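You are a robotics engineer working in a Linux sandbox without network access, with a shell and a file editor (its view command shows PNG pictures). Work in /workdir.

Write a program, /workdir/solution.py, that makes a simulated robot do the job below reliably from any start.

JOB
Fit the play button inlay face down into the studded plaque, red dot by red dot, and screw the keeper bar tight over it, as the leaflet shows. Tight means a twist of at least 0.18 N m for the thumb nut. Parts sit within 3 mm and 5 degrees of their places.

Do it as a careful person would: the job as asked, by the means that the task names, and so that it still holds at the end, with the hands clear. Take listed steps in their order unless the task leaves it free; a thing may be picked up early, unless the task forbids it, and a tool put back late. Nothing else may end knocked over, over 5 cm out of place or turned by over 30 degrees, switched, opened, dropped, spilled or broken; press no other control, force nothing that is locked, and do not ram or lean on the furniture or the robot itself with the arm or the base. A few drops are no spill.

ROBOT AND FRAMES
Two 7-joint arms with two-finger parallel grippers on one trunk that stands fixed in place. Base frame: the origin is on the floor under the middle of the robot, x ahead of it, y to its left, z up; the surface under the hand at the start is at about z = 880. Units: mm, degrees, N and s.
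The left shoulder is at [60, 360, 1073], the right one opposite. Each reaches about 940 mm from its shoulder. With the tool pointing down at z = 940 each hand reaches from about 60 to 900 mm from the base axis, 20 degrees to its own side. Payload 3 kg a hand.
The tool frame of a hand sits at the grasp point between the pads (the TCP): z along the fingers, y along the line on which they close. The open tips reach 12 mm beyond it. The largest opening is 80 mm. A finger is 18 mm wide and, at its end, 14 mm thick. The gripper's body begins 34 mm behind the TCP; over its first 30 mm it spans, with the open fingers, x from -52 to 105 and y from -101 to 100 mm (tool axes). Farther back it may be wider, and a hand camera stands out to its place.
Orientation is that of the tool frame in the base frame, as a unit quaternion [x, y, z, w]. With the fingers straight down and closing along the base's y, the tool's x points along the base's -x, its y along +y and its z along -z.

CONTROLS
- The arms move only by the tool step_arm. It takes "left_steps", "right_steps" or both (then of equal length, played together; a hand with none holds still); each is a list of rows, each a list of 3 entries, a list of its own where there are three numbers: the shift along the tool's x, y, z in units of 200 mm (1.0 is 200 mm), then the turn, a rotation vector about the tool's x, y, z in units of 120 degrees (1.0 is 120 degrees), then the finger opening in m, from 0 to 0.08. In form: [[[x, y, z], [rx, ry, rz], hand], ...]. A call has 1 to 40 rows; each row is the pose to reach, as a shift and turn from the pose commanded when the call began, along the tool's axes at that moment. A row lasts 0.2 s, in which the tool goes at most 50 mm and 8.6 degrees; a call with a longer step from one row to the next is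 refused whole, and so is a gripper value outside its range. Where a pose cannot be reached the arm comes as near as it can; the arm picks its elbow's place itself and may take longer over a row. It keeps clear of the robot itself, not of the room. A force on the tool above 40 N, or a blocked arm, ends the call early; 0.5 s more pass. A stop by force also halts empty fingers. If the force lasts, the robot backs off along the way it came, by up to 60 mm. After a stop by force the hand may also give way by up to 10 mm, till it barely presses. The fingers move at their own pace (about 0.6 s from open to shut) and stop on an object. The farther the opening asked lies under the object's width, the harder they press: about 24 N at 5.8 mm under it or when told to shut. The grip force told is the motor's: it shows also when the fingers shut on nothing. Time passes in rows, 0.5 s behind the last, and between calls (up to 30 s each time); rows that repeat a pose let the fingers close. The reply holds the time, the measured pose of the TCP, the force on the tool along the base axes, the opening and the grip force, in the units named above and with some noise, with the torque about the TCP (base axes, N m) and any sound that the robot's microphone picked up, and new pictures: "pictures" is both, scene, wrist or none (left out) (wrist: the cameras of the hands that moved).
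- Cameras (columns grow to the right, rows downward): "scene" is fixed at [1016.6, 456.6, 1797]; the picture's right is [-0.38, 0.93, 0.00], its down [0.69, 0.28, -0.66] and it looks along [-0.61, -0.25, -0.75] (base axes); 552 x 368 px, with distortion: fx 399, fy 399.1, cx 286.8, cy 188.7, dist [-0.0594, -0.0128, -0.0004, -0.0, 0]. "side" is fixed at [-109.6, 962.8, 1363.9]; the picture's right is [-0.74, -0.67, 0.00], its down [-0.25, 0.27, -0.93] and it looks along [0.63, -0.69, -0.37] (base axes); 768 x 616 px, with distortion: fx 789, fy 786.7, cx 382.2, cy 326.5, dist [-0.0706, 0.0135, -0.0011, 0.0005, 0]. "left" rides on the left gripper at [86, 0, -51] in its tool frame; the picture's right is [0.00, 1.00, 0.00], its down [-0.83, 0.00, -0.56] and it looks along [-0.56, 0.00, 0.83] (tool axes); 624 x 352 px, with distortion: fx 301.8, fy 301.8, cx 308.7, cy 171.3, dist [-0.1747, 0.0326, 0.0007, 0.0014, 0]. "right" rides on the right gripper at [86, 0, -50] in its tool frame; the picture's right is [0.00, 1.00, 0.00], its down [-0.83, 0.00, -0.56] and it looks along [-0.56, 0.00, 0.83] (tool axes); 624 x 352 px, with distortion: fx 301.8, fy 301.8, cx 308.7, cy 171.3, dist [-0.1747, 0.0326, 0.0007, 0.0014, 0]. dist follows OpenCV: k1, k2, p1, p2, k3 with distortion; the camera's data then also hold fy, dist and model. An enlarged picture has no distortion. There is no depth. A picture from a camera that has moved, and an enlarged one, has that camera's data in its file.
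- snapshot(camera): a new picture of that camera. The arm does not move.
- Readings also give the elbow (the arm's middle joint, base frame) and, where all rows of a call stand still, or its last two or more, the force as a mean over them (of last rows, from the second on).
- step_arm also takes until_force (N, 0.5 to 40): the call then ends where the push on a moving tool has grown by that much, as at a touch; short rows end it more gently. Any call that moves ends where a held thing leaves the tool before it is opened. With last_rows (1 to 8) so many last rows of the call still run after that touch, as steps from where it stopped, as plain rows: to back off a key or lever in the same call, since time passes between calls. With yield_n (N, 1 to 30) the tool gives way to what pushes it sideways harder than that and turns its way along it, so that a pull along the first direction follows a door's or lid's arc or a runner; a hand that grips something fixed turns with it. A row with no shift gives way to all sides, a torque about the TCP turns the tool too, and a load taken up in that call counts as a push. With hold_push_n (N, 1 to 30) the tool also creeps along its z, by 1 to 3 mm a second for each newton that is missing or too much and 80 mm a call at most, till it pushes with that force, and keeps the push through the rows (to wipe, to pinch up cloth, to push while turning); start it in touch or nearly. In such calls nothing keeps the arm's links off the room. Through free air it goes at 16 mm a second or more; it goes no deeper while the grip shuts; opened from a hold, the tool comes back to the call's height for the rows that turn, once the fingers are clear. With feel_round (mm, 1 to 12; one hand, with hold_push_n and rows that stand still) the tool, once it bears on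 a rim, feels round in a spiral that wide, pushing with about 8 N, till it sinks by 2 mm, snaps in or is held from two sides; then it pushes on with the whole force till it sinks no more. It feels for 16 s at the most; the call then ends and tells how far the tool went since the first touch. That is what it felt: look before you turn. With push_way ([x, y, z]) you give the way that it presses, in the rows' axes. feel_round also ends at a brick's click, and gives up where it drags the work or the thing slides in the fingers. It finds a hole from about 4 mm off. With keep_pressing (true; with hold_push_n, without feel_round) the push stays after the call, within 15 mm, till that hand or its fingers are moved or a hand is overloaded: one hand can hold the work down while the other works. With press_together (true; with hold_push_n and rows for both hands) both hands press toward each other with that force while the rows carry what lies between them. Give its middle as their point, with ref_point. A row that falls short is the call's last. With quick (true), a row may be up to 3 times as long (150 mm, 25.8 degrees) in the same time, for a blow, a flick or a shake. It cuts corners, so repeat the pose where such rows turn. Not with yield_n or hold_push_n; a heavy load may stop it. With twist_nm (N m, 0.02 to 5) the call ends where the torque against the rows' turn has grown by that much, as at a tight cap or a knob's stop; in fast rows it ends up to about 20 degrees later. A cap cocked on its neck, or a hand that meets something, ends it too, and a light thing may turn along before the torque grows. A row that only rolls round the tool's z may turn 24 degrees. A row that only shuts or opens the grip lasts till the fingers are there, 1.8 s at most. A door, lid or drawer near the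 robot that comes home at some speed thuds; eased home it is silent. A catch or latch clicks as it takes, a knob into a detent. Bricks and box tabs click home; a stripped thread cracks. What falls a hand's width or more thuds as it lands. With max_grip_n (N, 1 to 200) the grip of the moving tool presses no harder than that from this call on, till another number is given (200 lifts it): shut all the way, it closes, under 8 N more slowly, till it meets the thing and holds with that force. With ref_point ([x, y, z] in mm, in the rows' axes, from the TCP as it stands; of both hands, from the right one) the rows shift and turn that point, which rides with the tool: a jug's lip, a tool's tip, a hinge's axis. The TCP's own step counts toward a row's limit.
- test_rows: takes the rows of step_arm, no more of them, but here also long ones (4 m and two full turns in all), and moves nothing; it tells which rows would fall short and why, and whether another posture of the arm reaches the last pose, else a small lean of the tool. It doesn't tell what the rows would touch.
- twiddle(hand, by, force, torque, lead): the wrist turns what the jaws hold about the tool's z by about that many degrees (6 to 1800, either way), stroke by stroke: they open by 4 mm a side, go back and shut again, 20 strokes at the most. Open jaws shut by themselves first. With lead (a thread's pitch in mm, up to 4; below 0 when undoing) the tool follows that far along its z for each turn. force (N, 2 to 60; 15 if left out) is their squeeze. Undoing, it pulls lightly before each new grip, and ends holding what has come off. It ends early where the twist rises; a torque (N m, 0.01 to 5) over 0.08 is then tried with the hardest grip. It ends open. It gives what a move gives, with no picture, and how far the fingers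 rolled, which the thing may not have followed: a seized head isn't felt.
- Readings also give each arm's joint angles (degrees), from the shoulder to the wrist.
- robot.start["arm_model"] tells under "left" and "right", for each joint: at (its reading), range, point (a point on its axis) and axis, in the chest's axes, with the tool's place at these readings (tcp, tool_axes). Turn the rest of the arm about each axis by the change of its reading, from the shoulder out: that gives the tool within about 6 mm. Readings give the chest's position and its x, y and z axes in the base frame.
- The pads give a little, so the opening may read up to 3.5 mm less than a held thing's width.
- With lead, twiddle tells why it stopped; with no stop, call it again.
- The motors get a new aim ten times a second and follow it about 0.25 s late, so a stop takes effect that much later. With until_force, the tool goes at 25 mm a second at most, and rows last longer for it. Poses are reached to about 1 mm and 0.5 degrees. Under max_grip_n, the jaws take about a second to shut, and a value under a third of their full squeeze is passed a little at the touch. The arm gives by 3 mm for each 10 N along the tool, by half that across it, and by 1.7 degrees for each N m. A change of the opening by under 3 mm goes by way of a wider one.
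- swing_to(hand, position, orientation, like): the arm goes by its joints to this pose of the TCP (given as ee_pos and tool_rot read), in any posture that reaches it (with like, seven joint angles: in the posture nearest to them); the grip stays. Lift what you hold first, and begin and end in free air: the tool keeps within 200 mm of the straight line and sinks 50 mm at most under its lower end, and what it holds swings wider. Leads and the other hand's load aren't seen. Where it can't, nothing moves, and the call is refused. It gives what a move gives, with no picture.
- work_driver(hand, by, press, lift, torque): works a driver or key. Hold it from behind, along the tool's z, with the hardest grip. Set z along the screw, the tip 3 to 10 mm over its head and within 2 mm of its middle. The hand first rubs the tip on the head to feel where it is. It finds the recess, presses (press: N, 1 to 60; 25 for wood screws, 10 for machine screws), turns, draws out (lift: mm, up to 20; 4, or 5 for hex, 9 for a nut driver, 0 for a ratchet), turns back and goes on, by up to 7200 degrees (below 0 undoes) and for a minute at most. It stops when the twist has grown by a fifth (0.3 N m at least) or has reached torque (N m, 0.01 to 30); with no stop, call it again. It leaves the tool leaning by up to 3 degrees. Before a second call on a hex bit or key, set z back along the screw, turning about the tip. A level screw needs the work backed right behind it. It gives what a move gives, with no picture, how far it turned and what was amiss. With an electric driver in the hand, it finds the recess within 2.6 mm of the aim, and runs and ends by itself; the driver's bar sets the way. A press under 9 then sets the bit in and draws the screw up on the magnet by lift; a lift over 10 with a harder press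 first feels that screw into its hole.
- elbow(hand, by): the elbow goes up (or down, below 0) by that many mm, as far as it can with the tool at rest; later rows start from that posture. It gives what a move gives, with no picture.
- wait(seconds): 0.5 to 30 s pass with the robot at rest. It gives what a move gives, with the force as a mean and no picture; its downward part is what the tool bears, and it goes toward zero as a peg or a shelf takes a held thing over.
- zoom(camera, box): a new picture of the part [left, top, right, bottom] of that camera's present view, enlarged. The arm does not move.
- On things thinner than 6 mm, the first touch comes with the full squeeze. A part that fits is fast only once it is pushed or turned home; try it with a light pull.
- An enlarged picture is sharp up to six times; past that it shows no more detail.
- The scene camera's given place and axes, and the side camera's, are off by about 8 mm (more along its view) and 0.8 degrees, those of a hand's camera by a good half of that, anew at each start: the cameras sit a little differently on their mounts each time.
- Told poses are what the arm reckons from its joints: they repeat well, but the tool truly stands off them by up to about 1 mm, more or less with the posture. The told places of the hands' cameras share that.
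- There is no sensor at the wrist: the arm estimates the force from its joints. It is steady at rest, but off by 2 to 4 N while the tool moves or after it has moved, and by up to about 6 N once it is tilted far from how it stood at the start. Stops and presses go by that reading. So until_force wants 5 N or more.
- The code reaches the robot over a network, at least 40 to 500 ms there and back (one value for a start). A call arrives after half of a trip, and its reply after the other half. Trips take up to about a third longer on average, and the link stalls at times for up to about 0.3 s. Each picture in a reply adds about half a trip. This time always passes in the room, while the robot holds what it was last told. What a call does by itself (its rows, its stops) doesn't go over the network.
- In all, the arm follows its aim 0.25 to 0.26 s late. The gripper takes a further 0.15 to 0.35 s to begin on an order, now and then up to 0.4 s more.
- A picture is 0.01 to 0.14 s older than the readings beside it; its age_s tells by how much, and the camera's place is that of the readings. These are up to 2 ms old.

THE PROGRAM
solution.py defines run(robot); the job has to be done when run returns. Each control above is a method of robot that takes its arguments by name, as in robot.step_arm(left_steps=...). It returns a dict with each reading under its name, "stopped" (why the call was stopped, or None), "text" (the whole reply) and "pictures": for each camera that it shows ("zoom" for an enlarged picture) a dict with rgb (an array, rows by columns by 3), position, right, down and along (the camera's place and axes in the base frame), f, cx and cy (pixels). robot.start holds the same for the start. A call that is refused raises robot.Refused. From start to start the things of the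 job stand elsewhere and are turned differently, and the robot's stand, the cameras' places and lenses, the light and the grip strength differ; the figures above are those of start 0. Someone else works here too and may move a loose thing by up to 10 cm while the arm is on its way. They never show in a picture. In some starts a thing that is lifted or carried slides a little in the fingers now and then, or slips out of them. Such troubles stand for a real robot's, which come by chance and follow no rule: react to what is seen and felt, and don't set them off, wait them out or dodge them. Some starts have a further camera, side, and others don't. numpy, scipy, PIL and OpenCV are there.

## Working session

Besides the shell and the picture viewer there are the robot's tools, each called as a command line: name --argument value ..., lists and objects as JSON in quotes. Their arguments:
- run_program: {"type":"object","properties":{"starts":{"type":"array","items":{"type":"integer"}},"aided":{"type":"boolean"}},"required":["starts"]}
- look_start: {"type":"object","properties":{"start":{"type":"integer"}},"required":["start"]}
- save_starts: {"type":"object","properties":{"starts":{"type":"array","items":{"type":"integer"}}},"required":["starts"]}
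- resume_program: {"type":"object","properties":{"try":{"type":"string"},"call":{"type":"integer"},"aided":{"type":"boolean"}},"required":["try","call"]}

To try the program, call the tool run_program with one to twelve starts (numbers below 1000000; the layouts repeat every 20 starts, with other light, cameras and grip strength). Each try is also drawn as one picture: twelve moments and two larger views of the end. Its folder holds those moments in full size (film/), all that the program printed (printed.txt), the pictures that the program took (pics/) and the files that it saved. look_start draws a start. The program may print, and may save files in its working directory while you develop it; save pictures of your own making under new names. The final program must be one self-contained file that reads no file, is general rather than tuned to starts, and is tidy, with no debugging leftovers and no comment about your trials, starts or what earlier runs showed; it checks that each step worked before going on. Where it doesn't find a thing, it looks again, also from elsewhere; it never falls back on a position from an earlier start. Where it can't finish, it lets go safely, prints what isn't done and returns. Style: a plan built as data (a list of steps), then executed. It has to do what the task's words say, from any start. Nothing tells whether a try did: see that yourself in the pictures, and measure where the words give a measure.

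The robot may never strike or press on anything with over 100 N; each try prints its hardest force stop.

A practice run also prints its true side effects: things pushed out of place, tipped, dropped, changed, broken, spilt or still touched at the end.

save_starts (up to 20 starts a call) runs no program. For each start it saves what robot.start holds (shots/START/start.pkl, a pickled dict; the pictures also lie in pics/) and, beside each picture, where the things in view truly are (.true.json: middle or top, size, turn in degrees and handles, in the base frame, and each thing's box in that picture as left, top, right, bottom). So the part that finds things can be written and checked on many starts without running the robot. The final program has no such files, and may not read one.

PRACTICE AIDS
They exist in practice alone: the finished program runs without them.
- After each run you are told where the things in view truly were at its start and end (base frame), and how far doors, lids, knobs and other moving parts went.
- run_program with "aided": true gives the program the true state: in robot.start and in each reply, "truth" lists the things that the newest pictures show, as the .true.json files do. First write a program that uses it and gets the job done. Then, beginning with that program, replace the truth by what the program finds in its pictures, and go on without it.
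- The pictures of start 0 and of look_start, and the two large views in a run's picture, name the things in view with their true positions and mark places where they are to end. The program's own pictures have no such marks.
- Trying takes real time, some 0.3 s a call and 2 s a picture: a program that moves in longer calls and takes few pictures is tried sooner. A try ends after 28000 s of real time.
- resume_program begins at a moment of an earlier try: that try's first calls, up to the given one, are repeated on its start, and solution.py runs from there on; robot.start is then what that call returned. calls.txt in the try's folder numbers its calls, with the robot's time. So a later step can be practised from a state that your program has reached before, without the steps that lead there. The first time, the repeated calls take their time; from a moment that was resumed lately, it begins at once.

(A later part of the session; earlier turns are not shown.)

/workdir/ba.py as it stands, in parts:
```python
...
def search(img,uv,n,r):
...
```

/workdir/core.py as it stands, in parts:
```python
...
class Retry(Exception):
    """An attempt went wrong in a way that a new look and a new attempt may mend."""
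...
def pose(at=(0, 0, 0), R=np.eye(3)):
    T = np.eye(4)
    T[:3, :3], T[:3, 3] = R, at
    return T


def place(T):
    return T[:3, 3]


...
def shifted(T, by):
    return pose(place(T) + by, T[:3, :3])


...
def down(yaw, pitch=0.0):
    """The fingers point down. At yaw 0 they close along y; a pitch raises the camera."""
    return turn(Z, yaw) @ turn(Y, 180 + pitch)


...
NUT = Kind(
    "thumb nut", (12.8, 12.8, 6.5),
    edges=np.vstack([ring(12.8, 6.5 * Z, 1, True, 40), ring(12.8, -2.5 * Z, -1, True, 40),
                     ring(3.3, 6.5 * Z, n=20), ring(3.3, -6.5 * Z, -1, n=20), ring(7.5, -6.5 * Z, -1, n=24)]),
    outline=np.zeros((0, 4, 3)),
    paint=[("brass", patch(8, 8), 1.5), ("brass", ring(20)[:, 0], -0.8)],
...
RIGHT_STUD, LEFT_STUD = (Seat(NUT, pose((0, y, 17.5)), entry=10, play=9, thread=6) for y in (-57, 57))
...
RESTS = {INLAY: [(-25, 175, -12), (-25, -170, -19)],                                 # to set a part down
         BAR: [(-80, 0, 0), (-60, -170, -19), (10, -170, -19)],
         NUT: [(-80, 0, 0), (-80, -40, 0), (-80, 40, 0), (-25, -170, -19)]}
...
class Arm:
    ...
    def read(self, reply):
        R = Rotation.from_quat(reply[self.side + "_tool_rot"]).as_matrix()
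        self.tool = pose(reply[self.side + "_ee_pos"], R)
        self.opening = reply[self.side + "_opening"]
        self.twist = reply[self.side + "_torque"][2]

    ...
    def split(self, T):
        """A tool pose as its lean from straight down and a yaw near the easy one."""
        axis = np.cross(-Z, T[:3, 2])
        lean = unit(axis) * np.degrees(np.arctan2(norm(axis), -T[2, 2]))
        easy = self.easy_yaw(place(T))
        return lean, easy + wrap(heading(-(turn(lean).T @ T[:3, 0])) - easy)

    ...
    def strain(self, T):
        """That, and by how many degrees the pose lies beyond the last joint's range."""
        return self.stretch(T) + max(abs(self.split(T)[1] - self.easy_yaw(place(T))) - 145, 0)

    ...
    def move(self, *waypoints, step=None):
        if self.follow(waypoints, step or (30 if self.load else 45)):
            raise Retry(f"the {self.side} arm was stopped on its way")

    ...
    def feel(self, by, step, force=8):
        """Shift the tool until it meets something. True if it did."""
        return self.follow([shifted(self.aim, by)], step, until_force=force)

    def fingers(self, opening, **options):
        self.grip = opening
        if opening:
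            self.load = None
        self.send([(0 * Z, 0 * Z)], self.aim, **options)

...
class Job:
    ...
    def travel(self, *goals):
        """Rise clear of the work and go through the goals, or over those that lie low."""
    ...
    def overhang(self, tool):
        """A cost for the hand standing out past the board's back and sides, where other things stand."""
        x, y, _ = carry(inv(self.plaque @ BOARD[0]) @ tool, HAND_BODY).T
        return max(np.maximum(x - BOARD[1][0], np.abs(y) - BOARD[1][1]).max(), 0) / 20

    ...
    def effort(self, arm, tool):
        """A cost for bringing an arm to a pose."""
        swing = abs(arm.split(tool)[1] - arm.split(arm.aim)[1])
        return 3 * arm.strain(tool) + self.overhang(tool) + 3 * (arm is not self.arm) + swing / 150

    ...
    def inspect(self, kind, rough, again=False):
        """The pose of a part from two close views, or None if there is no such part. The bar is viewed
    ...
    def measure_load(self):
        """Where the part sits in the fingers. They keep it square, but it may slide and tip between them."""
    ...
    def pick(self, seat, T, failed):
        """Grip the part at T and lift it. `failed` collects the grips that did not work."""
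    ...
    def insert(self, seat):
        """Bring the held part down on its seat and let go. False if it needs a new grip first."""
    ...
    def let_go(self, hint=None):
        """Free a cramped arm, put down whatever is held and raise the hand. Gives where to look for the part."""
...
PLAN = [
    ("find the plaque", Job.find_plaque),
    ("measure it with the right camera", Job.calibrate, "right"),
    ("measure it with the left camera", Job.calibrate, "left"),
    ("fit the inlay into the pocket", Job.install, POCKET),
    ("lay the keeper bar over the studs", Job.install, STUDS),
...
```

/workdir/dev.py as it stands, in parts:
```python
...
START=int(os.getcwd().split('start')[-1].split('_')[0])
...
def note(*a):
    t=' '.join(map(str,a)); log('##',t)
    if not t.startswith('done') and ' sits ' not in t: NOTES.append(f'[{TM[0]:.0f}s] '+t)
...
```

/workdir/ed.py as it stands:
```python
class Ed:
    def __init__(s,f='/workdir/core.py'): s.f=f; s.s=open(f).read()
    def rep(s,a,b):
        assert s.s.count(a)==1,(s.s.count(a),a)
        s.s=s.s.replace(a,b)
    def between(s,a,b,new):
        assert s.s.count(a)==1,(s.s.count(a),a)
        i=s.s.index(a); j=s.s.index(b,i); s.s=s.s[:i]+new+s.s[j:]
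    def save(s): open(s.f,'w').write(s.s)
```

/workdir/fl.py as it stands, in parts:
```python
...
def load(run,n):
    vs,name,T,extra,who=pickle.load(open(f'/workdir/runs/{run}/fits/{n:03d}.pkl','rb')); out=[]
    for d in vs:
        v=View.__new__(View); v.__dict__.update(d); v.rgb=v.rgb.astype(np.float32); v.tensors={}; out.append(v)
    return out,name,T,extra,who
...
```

```bash
cd /workdir; python3 - <<'E'
from ed import Ed
e=Ed()
e.rep('''        self.cramped = False    # whether it has fallen short in its present posture
''','''        self.cramped = False    # whether it has fallen short in its present posture
        self.balks = []         # the poses at which it has fallen short or been stopped
''')
e.rep('''            self.cramped = True
            raise Retry''','''            self.cramped = True
            self.balks.append(goal)
            raise Retry''')
e.rep('''            raise Retry(f"the {self.side} arm was stopped on its way")
''','''            self.balks.append(self.tool)
            raise Retry(f"the {self.side} arm was stopped on its way")
''')
e.rep('''        return 3 * arm.strain(tool) + self.overhang(tool) + 3 * (arm is not self.arm) + swing / 150
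''','''        crowding = max(arm.sign * tool[1, 3] - 170, 0) / 8      # the other hand is parked over there
        balks = sum(8 + 6 * tool[:3, 0] @ T[:3, 0] for T in arm.balks if norm(place(T) - place(tool)) < 100)
        return 3 * arm.strain(tool) + self.overhang(tool) + 3 * (arm is not self.arm) + swing / 150 + crowding + balks
''')
e.save()
E
python3 - <<'E'
import glob,re,ast,numpy as np
for f in sorted(glob.glob('/workdir/runs/0*_start*/dbg.txt')):
    L=open(f).read().split('\n')
    for i,l in enumerate(L):
        if l.startswith('##') and 'no longer' in l:
            k={'inlay':'lay','bar':'bar','nut':'nut'}[re.search('(inlay|bar|nut)',l)[1]]
            def get(rng):
                for j in rng:
                    if 0<=j<len(L) and 'TRUE' in L[j]:
                        t=[x for x in ast.literal_eval(L[j].split('TRUE')[1].strip()) if x[0]==k]
                        if t: yield [(x[1][:2],x[2]) for x in t]
            ins=[j for j in range(i,0,-1) if 'inspect' in L[j] and 'FIT' in L[j]]
            a=next(get(range(ins[0],0,-1)),None) if ins else None
            sv=[j for j in range(i,len(L)) if 'survey' in L[j]]
            b=next(get(range(sv[0],len(L))),None) if sv else None
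            print(f.split('/')[-2],k,a,'->',b)
E
grep -c "inlay is no longer" runs/*/printed.txt | grep -v ":0"
```

```text
010_start0 bar [([568.0, -96.0], 179.0)] -> [([551.0, -174.0], 143.0)]
012_start4 bar [([639.0, -191.0], -117.0)] -> [([546.0, -159.0], -113.0)]
014_start43 bar [([552.0, -216.0], -17.0)] -> [([484.0, -208.0], -19.0)]
014_start47 nut [([603.0, -333.0], -147.0), ([680.0, -88.0], -77.0)] -> [([675.0, -377.0], -147.0), ([680.0, -88.0], -77.0)]
014_start49 nut [([496.0, -200.0], 22.0), ([529.0, 12.0], -2.0)] -> [([496.0, -200.0], 22.0), ([529.0, 12.0], -2.0)]
014_start49 nut [([496.0, -200.0], 22.0), ([529.0, 12.0], -2.0)] -> [([496.0, -200.0], 22.0), ([529.0, 12.0], -2.0)]
014_start49 nut [([496.0, -200.0], 22.0), ([529.0, 12.0], -2.0)] -> [([496.0, -200.0], 22.0), ([529.0, 12.0], -2.0)]
014_start49 nut [([496.0, -200.0], 22.0), ([529.0, 12.0], -2.0)] -> [([496.0, -200.0], 22.0), ([529.0, 12.0], -2.0)]
014_start49 nut [([496.0, -200.0], 22.0), ([529.0, 12.0], -2.0)] -> [([496.0, -200.0], 22.0), ([529.0, 12.0], -2.0)]
014_start49 nut [([496.0, -200.0], 22.0), ([529.0, 12.0], -2.0)] -> [([496.0, -200.0], 22.0), ([529.0, 12.0], -2.0)]
014_start49 nut [([496.0, -200.0], 22.0), ([529.0, 12.0], -2.0)] -> [([496.0, -200.0], 22.0), ([529.0, 12.0], -2.0)]
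014_start49 nut [([496.0, -200.0], 22.0), ([529.0, 12.0], -2.0)] -> [([496.0, -200.0], 22.0), ([529.0, 12.0], -2.0)]
014_start49 nut [([496.0, -200.0], 22.0), ([529.0, 12.0], -2.0)] -> [([496.0, -200.0], 22.0), ([529.0, 12.0], -2.0)]
014_start49 nut [([496.0, -200.0], 22.0), ([529.0, 12.0], -2.0)] -> [([496.0, -200.0], 22.0), ([529.0, 12.0], -2.0)]
014_start49 nut [([496.0, -200.0], 22.0), ([529.0, 12.0], -2.0)] -> [([496.0, -200.0], 22.0), ([529.0, 12.0], -2.0)]
014_start49 nut [([496.0, -200.0], 22.0), ([529.0, 12.0], -2.0)] -> None
014_start50 nut [([580.0, 48.0], 56.0), ([481.0, 13.0], -3.0)] -> [([580.0, 48.0], 56.0), ([481.0, 13.0], -3.0)]
014_start50 nut [([580.0, 48.0], 56.0), ([481.0, 13.0], -3.0)] -> [([580.0, 48.0], 56.0), ([481.0, 13.0], -3.0)]
014_start50 nut [([580.0, 48.0], 56.0), ([481.0, 13.0], -3.0)] -> [([580.0, 48.0], 56.0), ([481.0, 13.0], -3.0)]
014_start50 nut [([580.0, 48.0], 56.0), ([481.0, 13.0], -3.0)] -> [([580.0, 48.0], 56.0), ([481.0, 13.0], -3.0)]
014_start50 nut [([580.0, 48.0], 56.0), ([481.0, 13.0], -3.0)] -> [([580.0, 48.0], 56.0), ([481.0, 13.0], -3.0)]
014_start50 nut [([580.0, 48.0], 56.0), ([481.0, 13.0], -3.0)] -> [([580.0, 48.0], 56.0), ([481.0, 13.0], -3.0)]
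014_start50 nut [([580.0, 48.0], 56.0), ([481.0, 13.0], -3.0)] -> [([580.0, 48.0], 56.0), ([481.0, 13.0], -3.0)]
014_start50 nut [([580.0, 48.0], 56.0), ([481.0, 13.0], -3.0)] -> [([580.0, 48.0], 56.0), ([481.0, 13.0], -3.0)]
014_start53 bar [([505.0, -165.0], 0.0)] -> [([498.0, -225.0], -2.0)]
017_start102 lay [([576.0, 52.0], -105.0)] -> [([623.0, 85.0], -77.0)]
017_start93 bar [([505.0, -165.0], 0.0)] -> [([504.0, -235.0], -5.0)]
020_start124 bar [([639.0, -191.0], -117.0)] -> [([589.0, -153.0], -110.0)]
021_start147 nut [([603.0, -333.0], -147.0), ([653.0, -130.0], 89.0)] -> [([603.0, -333.0], -147.0), ([735.0, -169.0], 64.0)]
021_start148 bar [([654.0, -258.0], -94.0)] -> [([662.0, -207.0], -93.0)]
021_start155 bar [([553.0, -119.0], -115.0)] -> [([584.0, -120.0], -111.0)]
022_start169 bar [([505.0, -65.0], 0.0)] -> [([488.0, -128.0], -22.0)]
023_start180 nut [([548.0, -188.0], 89.0), ([462.0, -227.0], -152.0)] -> [([620.0, -209.0], 90.0), ([462.0, -227.0], -152.0)]
023_start184 nut [([510.0, -9.0], 71.0), ([625.0, 125.0], 58.0)] -> [([510.0, -9.0], 71.0), ([636.0, 220.0], 57.0)]
023_start187 nut [([603.0, -333.0], -147.0), ([368.0, -352.0], -58.0)] -> [([595.0, -389.0], -147.0), ([368.0, -352.0], -58.0)]
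023_start188 lay [([600.0, 121.0], -90.0)] -> [([569.0, 116.0], -90.0)]
023_start190 bar [([354.0, -112.0], -98.0)] -> [([431.0, -123.0], -107.0)]
027_start208 bar [([654.0, -258.0], -94.0)] -> [([687.0, -183.0], -92.0)]
runs/017_start102/printed.txt:1
runs/023_start188/printed.txt:1
```

```bash
cd /workdir; cat > probe3.py <<'E'
import sys,json; sys.path.insert(0,'/workdir')
import dev, numpy as np
from dev import core, START
from core import *
STAGE=json.load(open('/workdir/stage.json'))
def stage(job,side,src,dst):
    arm=job.arms[side]; effort=core.Job.effort; rests=RESTS[NUT]
    core.Job.effort=lambda s,a,t: effort(s,a,t)+1000*(a is not arm)
    try:
        for _ in range(4):
            try:
                T=job.inspect(NUT,pose(src)); job.pick(RIGHT_STUD,T,[]); job.measure_load()
                opts=[pose(np.add(dst,(0,0,9.5)),down(y)) for y in range(0,360,15)]
                tool=min(opts,key=lambda t:job.effort(arm,t))
                job.travel(tool); arm.move(shifted(tool,10*Z),step=12); arm.feel(-20*Z,2,force=6); arm.fingers(40); job.travel(arm.aim)
                dev.note('STAGED',dst); break
            except Retry as t: dev.note('staging',t); job.let_go()
    finally: core.Job.effort=effort
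core.PLAN[:]=core.PLAN[:3]+[('stage',stage,*s) for s in STAGE[str(START)]]+core.PLAN[3:8]
run=dev.run
E
cat > stage.json <<'E'
{"249":[["left",[428,185,901],[452,282,901]]],
 "255":[["left",[595,174,901],[530,250,901]]],
 "246":[["right",[758,-257,886],[845,-280,886]]],
 "256":[["right",[624,-350,890],[640,-445,886]]],
 "250":[["left",[580,48,887],[640,85,886]]],
 "268":[["right",[549,-333,886],[560,-430,886]],["right",[729,-242,886],[820,-275,886]]]}
E
cat > solution.py <<'E'
import sys; sys.path.insert(0,'/workdir')
from probe3 import run
E
```

```text
(no output)
```

run_program --starts '[249,255,246,256,250,268]' --aided true

```text
start 249: the program ran to its end; ended at 82 s after 43 calls; force stops 1, the hardest at 40 N; side effects: none; picture: runs/031_start249/film.png
truly, at the start (base frame, mm): play button inlay middle [505.0, 245.0, 908.0], turned -90.0 degrees; keeper bar middle [505.0, -65.0, 899.0], turned 0.0 degrees; thumb nut middle [496.0, -200.0, 892.0], turned 22.0 degrees; thumb nut middle [428.0, 185.0, 901.0], turned -60.0 degrees; studded plaque middle [505.0, 70.0, 918.0], turned -90.0 degrees; mixing cup middle [675.0, 165.0, 908.0], turned -90.0 degrees; button kit board middle [505.0, 70.0, 892.0], turned -90.0 degrees; painted plaque middle [639.0, -423.0, 936.0], turned -90.0 degrees; paint pyramid middle [576.0, -380.0, 903.0], turned -91.0 degrees; resin mould middle [690.0, 325.0, 888.0], turned -90.0 degrees; paint pyramid middle [698.0, -370.0, 903.0], turned -52.0 degrees; glue gun switch middle [843.0, 215.0, 1001.0], slid to 0.0 (shut 0.0, open 8.0); lid middle [850.0, 335.0, 1008.0], turned -80.0 degrees; play button leaflet middle [497.0, 610.0, 1013.0], turned -89.0 degrees; hot glue gun middle [824.0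, 215.0, 949.0], turned 180.0 degrees; glue gun trigger middle [829.0, 215.0, 935.0], slid to -0.0 (shut 0.0, open 10.0)
truly, at the end (base frame, mm): play button inlay middle [505.0, 245.0, 908.0], turned -90.0 degrees; keeper bar middle [505.0, -65.0, 899.0], turned 0.0 degrees; thumb nut middle [496.0, -200.0, 892.0], turned 22.0 degrees; thumb nut middle [450.0, 70.0, 920.0], turned -46.0 degrees; studded plaque middle [505.0, 70.0, 918.0], turned -90.0 degrees; button kit board middle [505.0, 70.0, 892.0], turned -90.0 degrees; mixing cup middle [675.0, 165.0, 908.0], turned -90.0 degrees; resin mould middle [690.0, 325.0, 888.0], turned -90.0 degrees; painted plaque middle [639.0, -423.0, 936.0], turned -90.0 degrees; paint pyramid middle [576.0, -380.0, 903.0], turned -91.0 degrees; paint pyramid middle [593.0, -485.0, 903.0], turned -79.0 degrees; cork mat middle [750.0, -25.0, 882.0], turned -89.0 degrees; paint pyramid middle [698.0, -370.0, 903.0], turned -52.0 degrees; glue gun trigger middle [829.0, 215.0, 935.0], slid to -0.0 (shut 0.0, open 10.0); hot glue gun middle [824.0, 215.0, 949.0], turned 180.0 degrees; glue gun switch middle [843.0, 215.0, 1001.0], slid to 0.0 (shut 0.0, open 8.0)
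truly, parts that move: glue gun switch slides from 0 (shut) to 8 (open) mm: 0 at the start, 0 to 0 on the way, 0 at the end; glue gun trigger slides from 0 (shut) to 10 (open) mm: -0 at the start, -0 to -0 on the way, -0 at the end
[67s] staging left arm was stopped on its way; ore_used.py", line 1291, in run
    action(job, *arguments)
    ~~~~~~^^^^^^^^^^^^^^^^^
  File "/workdir/probe3.py", line 12, in stage
    T=job.inspect(NUT,pose(src)); job.pick(RIGHT_STUD,T,[]); job.measure_load()
                                  ~~~~~~~~^^^^^^^^^^^^^^^^^
  File "/workdir/runs/031_start249/core_used.py", line 916, in pick
    kind, lie = seat.kind, self.lie(seat.kind, T)
                           ~~~~~~~~^^^^^^^^^^^^^^
  File "/workdir/runs/031_start249/core_used.py", line 880, in lie
    lean = np.degrees(np.arcsin(min(norm(T[2, :2]) if kind is NUT else abs(T[2, 1]), 1)))
                                         ~^^^^^^^
TypeError: 'NoneType' object is not subscriptable

twists [] t 81.2 cpu 11

start 255: the program ran to its end; ended at 51 s after 28 calls; force stops 0; side effects: none; picture: runs/031_start255/film.png
truly, at the start (base frame, mm): play button inlay middle [605.0, 245.0, 908.0], turned -90.0 degrees; keeper bar middle [553.0, -119.0, 899.0], turned -115.0 degrees; thumb nut middle [595.0, 174.0, 901.0], turned 96.0 degrees; thumb nut middle [660.0, -43.0, 901.0], turned 157.0 degrees; studded plaque middle [605.0, 70.0, 918.0], turned -90.0 degrees; button kit board middle [605.0, 70.0, 892.0], turned -90.0 degrees; mixing cup middle [775.0, 165.0, 908.0], turned -90.0 degrees; resin mould middle [790.0, 325.0, 888.0], turned -90.0 degrees; paint pyramid middle [676.0, -380.0, 903.0], turned -91.0 degrees; painted plaque middle [739.0, -423.0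, 936.0], turned -90.0 degrees; glue gun switch middle [943.0, 215.0, 1001.0], slid to 0.0 (shut 0.0, open 8.0); play button leaflet middle [609.0, 607.0, 1013.0], turned -91.0 degrees; paint pyramid middle [798.0, -370.0, 903.0], turned -52.0 degrees; lid middle [950.0, 335.0, 1008.0], turned -80.0 degrees; glue gun trigger middle [929.0, 215.0, 935.0], slid to -0.0 (shut 0.0, open 10.0); hot glue gun middle [924.0, 215.0, 949.0], turned 180.0 degrees
truly, at the end (base frame, mm): play button inlay middle [605.0, 245.0, 908.0], turned -90.0 degrees; keeper bar middle [553.0, -119.0, 899.0], turned -115.0 degrees; thumb nut middle [529.0, 198.0, 901.0], turned 106.0 degrees; thumb nut middle [660.0, -43.0, 901.0], turned 157.0 degrees; studded plaque middle [605.0, 70.0, 918.0], turned -90.0 degrees; button kit board middle [605.0, 70.0, 892.0], turned -90.0 degrees; mixing cup middle [775.0, 165.0, 908.0], turned -90.0 degrees; resin mould middle [790.0, 325.0, 888.0], turned -90.0 degrees; cork mat middle [850.0, -25.0, 882.0], turned -89.0 degrees; glue gun trigger middle [929.0, 215.0, 935.0], slid to -0.0 (shut 0.0, open 10.0); hot glue gun middle [924.0, 215.0, 949.0], turned 180.0 degrees; glue gun switch middle [943.0, 215.0, 1001.0], slid to 0.0 (shut 0.0, open 8.0); paint pyramid middle [676.0, -380.0, 903.0], turned -91.0 degrees; painted plaque middle [739.0, -423.0, 936.0], turned -90.0 degrees; lid middle [950.0, 335.0, 1008.0], turned -80.0 degrees; paint pyramid middle [693.0, -485.0, 903.0], turned -79.0 degrees
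truly, parts that move: glue gun switch slides from 0 (shut) to 8 (open) mm: 0 at the start, 0 to 0 on the way, 0 at the end; glue gun trigger slides from 0 (shut) to 10 (open) mm: -0 at the start, -0 to -0 on the way, -0 at the end
[47s] staging nut is no longer where it was; ore_used.py", line 1291, in run
    action(job, *arguments)
    ~~~~~~^^^^^^^^^^^^^^^^^
  File "/workdir/probe3.py", line 12, in stage
    T=job.inspect(NUT,pose(src)); job.pick(RIGHT_STUD,T,[]); job.measure_load()
                                  ~~~~~~~~^^^^^^^^^^^^^^^^^
  File "/workdir/runs/031_start255/core_used.py", line 916, in pick
    kind, lie = seat.kind, self.lie(seat.kind, T)
                           ~~~~~~~~^^^^^^^^^^^^^^
  File "/workdir/runs/031_start255/core_used.py", line 880, in lie
    lean = np.degrees(np.arcsin(min(norm(T[2, :2]) if kind is NUT else abs(T[2, 1]), 1)))
                                         ~^^^^^^^
TypeError: 'NoneType' object is not subscriptable

twists [] t 50.7 cpu 9

start 246: the program ran to its end; ended at 404 s after 225 calls; force stops 0; side effects: none; picture: runs/031_start246/film.png
truly, at the start (base frame, mm): play button inlay middle [655.0, 195.0, 908.0], turned -90.0 degrees; keeper bar middle [655.0, -115.0, 899.0], turned 0.0 degrees; thumb nut middle [758.0, -257.0, 886.0], turned 5.0 degrees; thumb nut middle [570.0, -180.0, 901.0], turned -55.0 degrees; paint pyramid middle [726.0, -430.0, 903.0], turned -91.0 degrees; studded plaque middle [655.0, 20.0, 918.0], turned -90.0 degrees; painted plaque middle [789.0, -473.0, 936.0], turned -90.0 degrees; button kit board middle [655.0, 20.0, 892.0], turned -90.0 degrees; play button leaflet middle [648.0, 512.0, 1013.0], turned -87.0 degrees; paint pyramid middle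 [743.0, -535.0, 903.0], turned -79.0 degrees
truly, at the end (base frame, mm): play button inlay middle [682.0, 19.0, 910.0], turned -90.0 degrees; keeper bar middle [682.0, 19.0, 920.0], turned -90.0 degrees; thumb nut middle [681.0, 76.0, 937.0], turned -127.0 degrees; thumb nut middle [681.0, -38.0, 933.0], turned -9.0 degrees; play button leaflet middle [648.0, 512.0, 1013.0], turned -87.0 degrees; paint pyramid middle [726.0, -430.0, 903.0], turned -91.0 degrees; painted plaque middle [789.0, -473.0, 936.0], turned -90.0 degrees
truly, parts that move: glue gun switch slides from 0 (shut) to 8 (open) mm: 0 at the start, 0 to 0 on the way, 0 at the end; glue gun trigger slides from 0 (shut) to 10 (open) mm: -0 at the start, -0 to -0 on the way, -0 at the end
[77s] STAGED [845, -280, 886]; [123s] inlay!
twists [] t 403.9 cpu 67

start 256: the program ran to its end; ended at 876 s after 606 calls; force stops 0; side effects: none; picture: runs/031_start256/film.png
truly, at the start (base frame, mm): play button inlay middle [605.0, 95.0, 908.0], turned -90.0 degrees; keeper bar middle [637.0, -274.0, 899.0], turned -170.0 degrees; thumb nut middle [503.0, -305.0, 901.0], turned -136.0 degrees; thumb nut middle [624.0, -350.0, 890.0], turned 140.0 degrees; paint pyramid middle [676.0, -530.0, 903.0], turned -91.0 degrees; painted plaque middle [739.0, -573.0, 936.0], turned -90.0 degrees; paint pyramid middle [693.0, -635.0, 903.0], turned -79.0 degrees; paint pyramid middle [798.0, -520.0, 903.0], turned -52.0 degrees; studded plaque middle [605.0, -80.0, 918.0], turned -90.0 degrees; button kit board middle [605.0, -80.0, 892.0], turned -90.0 degrees; paint pyramid middle [817.0, -634.0, 903.0], turned -82.0 degrees
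truly, at the end (base frame, mm): play button inlay middle [604.0, 96.0, 908.0], turned -90.0 degrees; keeper bar middle [637.0, -274.0, 899.0], turned -170.0 degrees; thumb nut middle [503.0, -305.0, 901.0], turned -136.0 degrees; thumb nut middle [640.0, -434.0, 886.0], turned 128.0 degrees; play button leaflet middle [620.0, 441.0, 1013.0], turned -86.0 degrees; paint pyramid middle [676.0, -530.0, 903.0], turned -91.0 degrees; painted plaque middle [739.0, -573.0, 936.0], turned -90.0 degrees
truly, parts that move: glue gun switch slides from 0 (shut) to 8 (open) mm: 0 at the start, 0 to 0 on the way, 0 at the end; glue gun trigger slides from 0 (shut) to 10 (open) mm: -0 at the start, -0 to -0 on the way, -0 at the end
[80s] STAGED [640, -445, 886]; [140s] inlay does not sit right; [204s] plaque is not seen where it was; [234s] plaque is not seen where it was; [264s] plaque is not seen where it was; [294s] plaque is not seen where it was; [324s] plaque is not seen where it was; [353s] plaque is not seen where it was; [382s] plaque is not seen where it was; [411s] plaque is not seen where it was; [441s] plaque is not seen where it was; [471s] plaque is not seen where it was; [501s] plaque is not seen where it was; [531s] plaque is not seen where it was; [561s] plaque is not seen where it was; [591s] plaque is not seen where it was; [621s] plaque is not seen where it was; [651s] plaque is not seen where it was; [681s] plaque is not seen where it was; [711s] plaque is not seen where it was; [741s] plaque is not seen where it was; [771s] plaque is not seen where it was; [801s] plaque is not seen where it was; [830s] plaque is not seen where it was; [861s] plaque is not seen where it was; [870s] Stopped: inlay could not be put in place. Not done: fit inlay into pocket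; lay bar over studs; put a nut on right stud; run right nut down; put a nut on left stud
twists [] t 876.2 cpu 130

start 250: the program ran to its end; ended at 92 s after 54 calls; force stops 0; side effects: none; picture: runs/031_start250/film.png
truly, at the start (base frame, mm): play button inlay middle [455.0, 245.0, 908.0], turned -90.0 degrees; keeper bar middle [354.0, -112.0, 899.0], turned -98.0 degrees; thumb nut middle [580.0, 48.0, 887.0], turned 56.0 degrees; thumb nut middle [468.0, -151.0, 901.0], turned 137.0 degrees; mixing cup middle [625.0, 165.0, 908.0], turned -90.0 degrees; resin mould middle [640.0, 325.0, 888.0], turned -90.0 degrees; glue gun switch middle [793.0, 215.0, 1001.0], slid to 0.0 (shut 0.0, open 8.0); studded plaque middle [455.0, 70.0, 918.0], turned -90.0 degrees; lid middle [800.0, 335.0, 1008.0], turned -80.0 degrees; button kit board middle [455.0, 70.0, 892.0], turned -90.0 degrees; hot glue gun middle [774.0, 215.0, 949.0], turned 180.0 degrees; glue gun trigger middle [779.0, 215.0, 935.0], slid to -0.0 (shut 0.0, open 10.0); resin bottle middle [800.0, 335.0, 946.0], turned -80.0 degrees; paint pyramid middle [526.0, -380.0, 903.0], turned -91.0 degrees; painted plaque middle [589.0, -423.0, 936.0], turned -90.0 degrees; paint pyramid middle [648.0, -370.0, 903.0], turned -52.0 degrees
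truly, at the end (base frame, mm): play button inlay middle [455.0, 245.0, 908.0], turned -90.0 degrees; keeper bar middle [354.0, -112.0, 899.0], turned -98.0 degrees; thumb nut middle [657.0, 131.0, 886.0], turned -72.0 degrees; thumb nut middle [468.0, -151.0, 901.0], turned 137.0 degrees; studded plaque middle [455.0, 70.0, 918.0], turned -90.0 degrees; button kit board middle [455.0, 70.0, 892.0], turned -90.0 degrees; mixing cup middle [625.0, 165.0, 908.0], turned -90.0 degrees; cork mat middle [702.0, -28.0, 882.0], turned -89.0 degrees; glue gun trigger middle [779.0, 215.0, 935.0], slid to -0.0 (shut 0.0, open 10.0); hot glue gun middle [774.0, 215.0, 949.0], turned 180.0 degrees; glue gun switch middle [793.0, 215.0, 1001.0], slid to 0.0 (shut 0.0, open 8.0); painted plaque middle [589.0, -423.0, 936.0], turned -90.0 degrees; resin mould middle [640.0, 325.0, 888.0], turned -90.0 degrees; paint pyramid middle [526.0, -380.0, 903.0], turned -91.0 degrees; paint pyramid middle [543.0, -485.0, 903.0], turned -79.0 degrees; opal play button middle [890.0, 15.0, 887.0], turned -92.0 degrees
truly, parts that move: glue gun switch slides from 0 (shut) to 8 (open) mm: 0 at the start, 0 to 0 on the way, 0 at the end; glue gun trigger slides from 0 (shut) to 10 (open) mm: -0 at the start, -0 to -0 on the way, -0 at the end
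[56s] staging nut!; [85s] staging nut!; ore_used.py", line 1291, in run
    action(job, *arguments)
    ~~~~~~^^^^^^^^^^^^^^^^^
  File "/workdir/probe3.py", line 12, in stage
    T=job.inspect(NUT,pose(src)); job.pick(RIGHT_STUD,T,[]); job.measure_load()
                                  ~~~~~~~~^^^^^^^^^^^^^^^^^
  File "/workdir/runs/031_start250/core_used.py", line 916, in pick
    kind, lie = seat.kind, self.lie(seat.kind, T)
                           ~~~~~~~~^^^^^^^^^^^^^^
  File "/workdir/runs/031_start250/core_used.py", line 880, in lie
    lean = np.degrees(np.arcsin(min(norm(T[2, :2]) if kind is NUT else abs(T[2, 1]), 1)))
                                         ~^^^^^^^
TypeError: 'NoneType' object is not subscriptable

twists [] t 92.3 cpu 13

start 268: the program ran to its end; ended at 511 s after 299 calls; force stops 0; side effects: none; picture: runs/031_start268/film.png
truly, at the start (base frame, mm): play button inlay middle [605.0, 145.0, 908.0], turned -90.0 degrees; keeper bar middle [654.0, -258.0, 899.0], turned -94.0 degrees; thumb nut middle [729.0, -242.0, 886.0], turned -74.0 degrees; thumb nut middle [549.0, -333.0, 886.0], turned 48.0 degrees; studded plaque middle [605.0, -30.0, 918.0], turned -90.0 degrees; button kit board middle [605.0, -30.0, 892.0], turned -90.0 degrees; paint pyramid middle [676.0, -480.0, 903.0], turned -91.0 degrees; painted plaque middle [739.0, -523.0, 936.0], turned -90.0 degrees; mixing cup middle [775.0, 65.0, 908.0], turned -90.0 degrees; paint pyramid middle [693.0, -585.0, 903.0], turned -79.0 degrees; paint pyramid middle [798.0, -470.0, 903.0], turned -52.0 degrees; resin mould middle [790.0, 225.0, 888.0], turned -90.0 degrees; glue gun switch middle [943.0, 115.0, 1001.0], slid to 0.0 (shut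 0.0, open 8.0); paint pyramid middle [817.0, -584.0, 903.0], turned -82.0 degrees; glue gun trigger middle [929.0, 115.0, 935.0], slid to -0.0 (shut 0.0, open 10.0); hot glue gun middle [924.0, 115.0, 949.0], turned 180.0 degrees
truly, at the end (base frame, mm): play button inlay middle [630.0, -31.0, 910.0], turned -90.0 degrees; keeper bar middle [630.0, -31.0, 920.0], turned -90.0 degrees; thumb nut middle [630.0, 27.0, 937.0], turned -158.0 degrees; thumb nut middle [630.0, -87.0, 933.0], turned 76.0 degrees; play button leaflet middle [633.0, 521.0, 1013.0], turned -93.0 degrees; paint pyramid middle [676.0, -480.0, 903.0], turned -91.0 degrees; painted plaque middle [739.0, -523.0, 936.0], turned -90.0 degrees; paint pyramid middle [693.0, -585.0, 903.0], turned -79.0 degrees
truly, parts that move: glue gun switch slides from 0 (shut) to 8 (open) mm: 0 at the start, 0 to 0 on the way, 0 at the end; glue gun trigger slides from 0 (shut) to 10 (open) mm: -0 at the start, -0 to -0 on the way, -0 at the end
[78s] STAGED [560, -430, 886]; [114s] STAGED [820, -275, 886]; [370s] nut!; [406s] nut!
twists [] t 511.4 cpu 63
```

```bash
cd /workdir; cp good_029.py solution.py
```

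```text
(no output)
```

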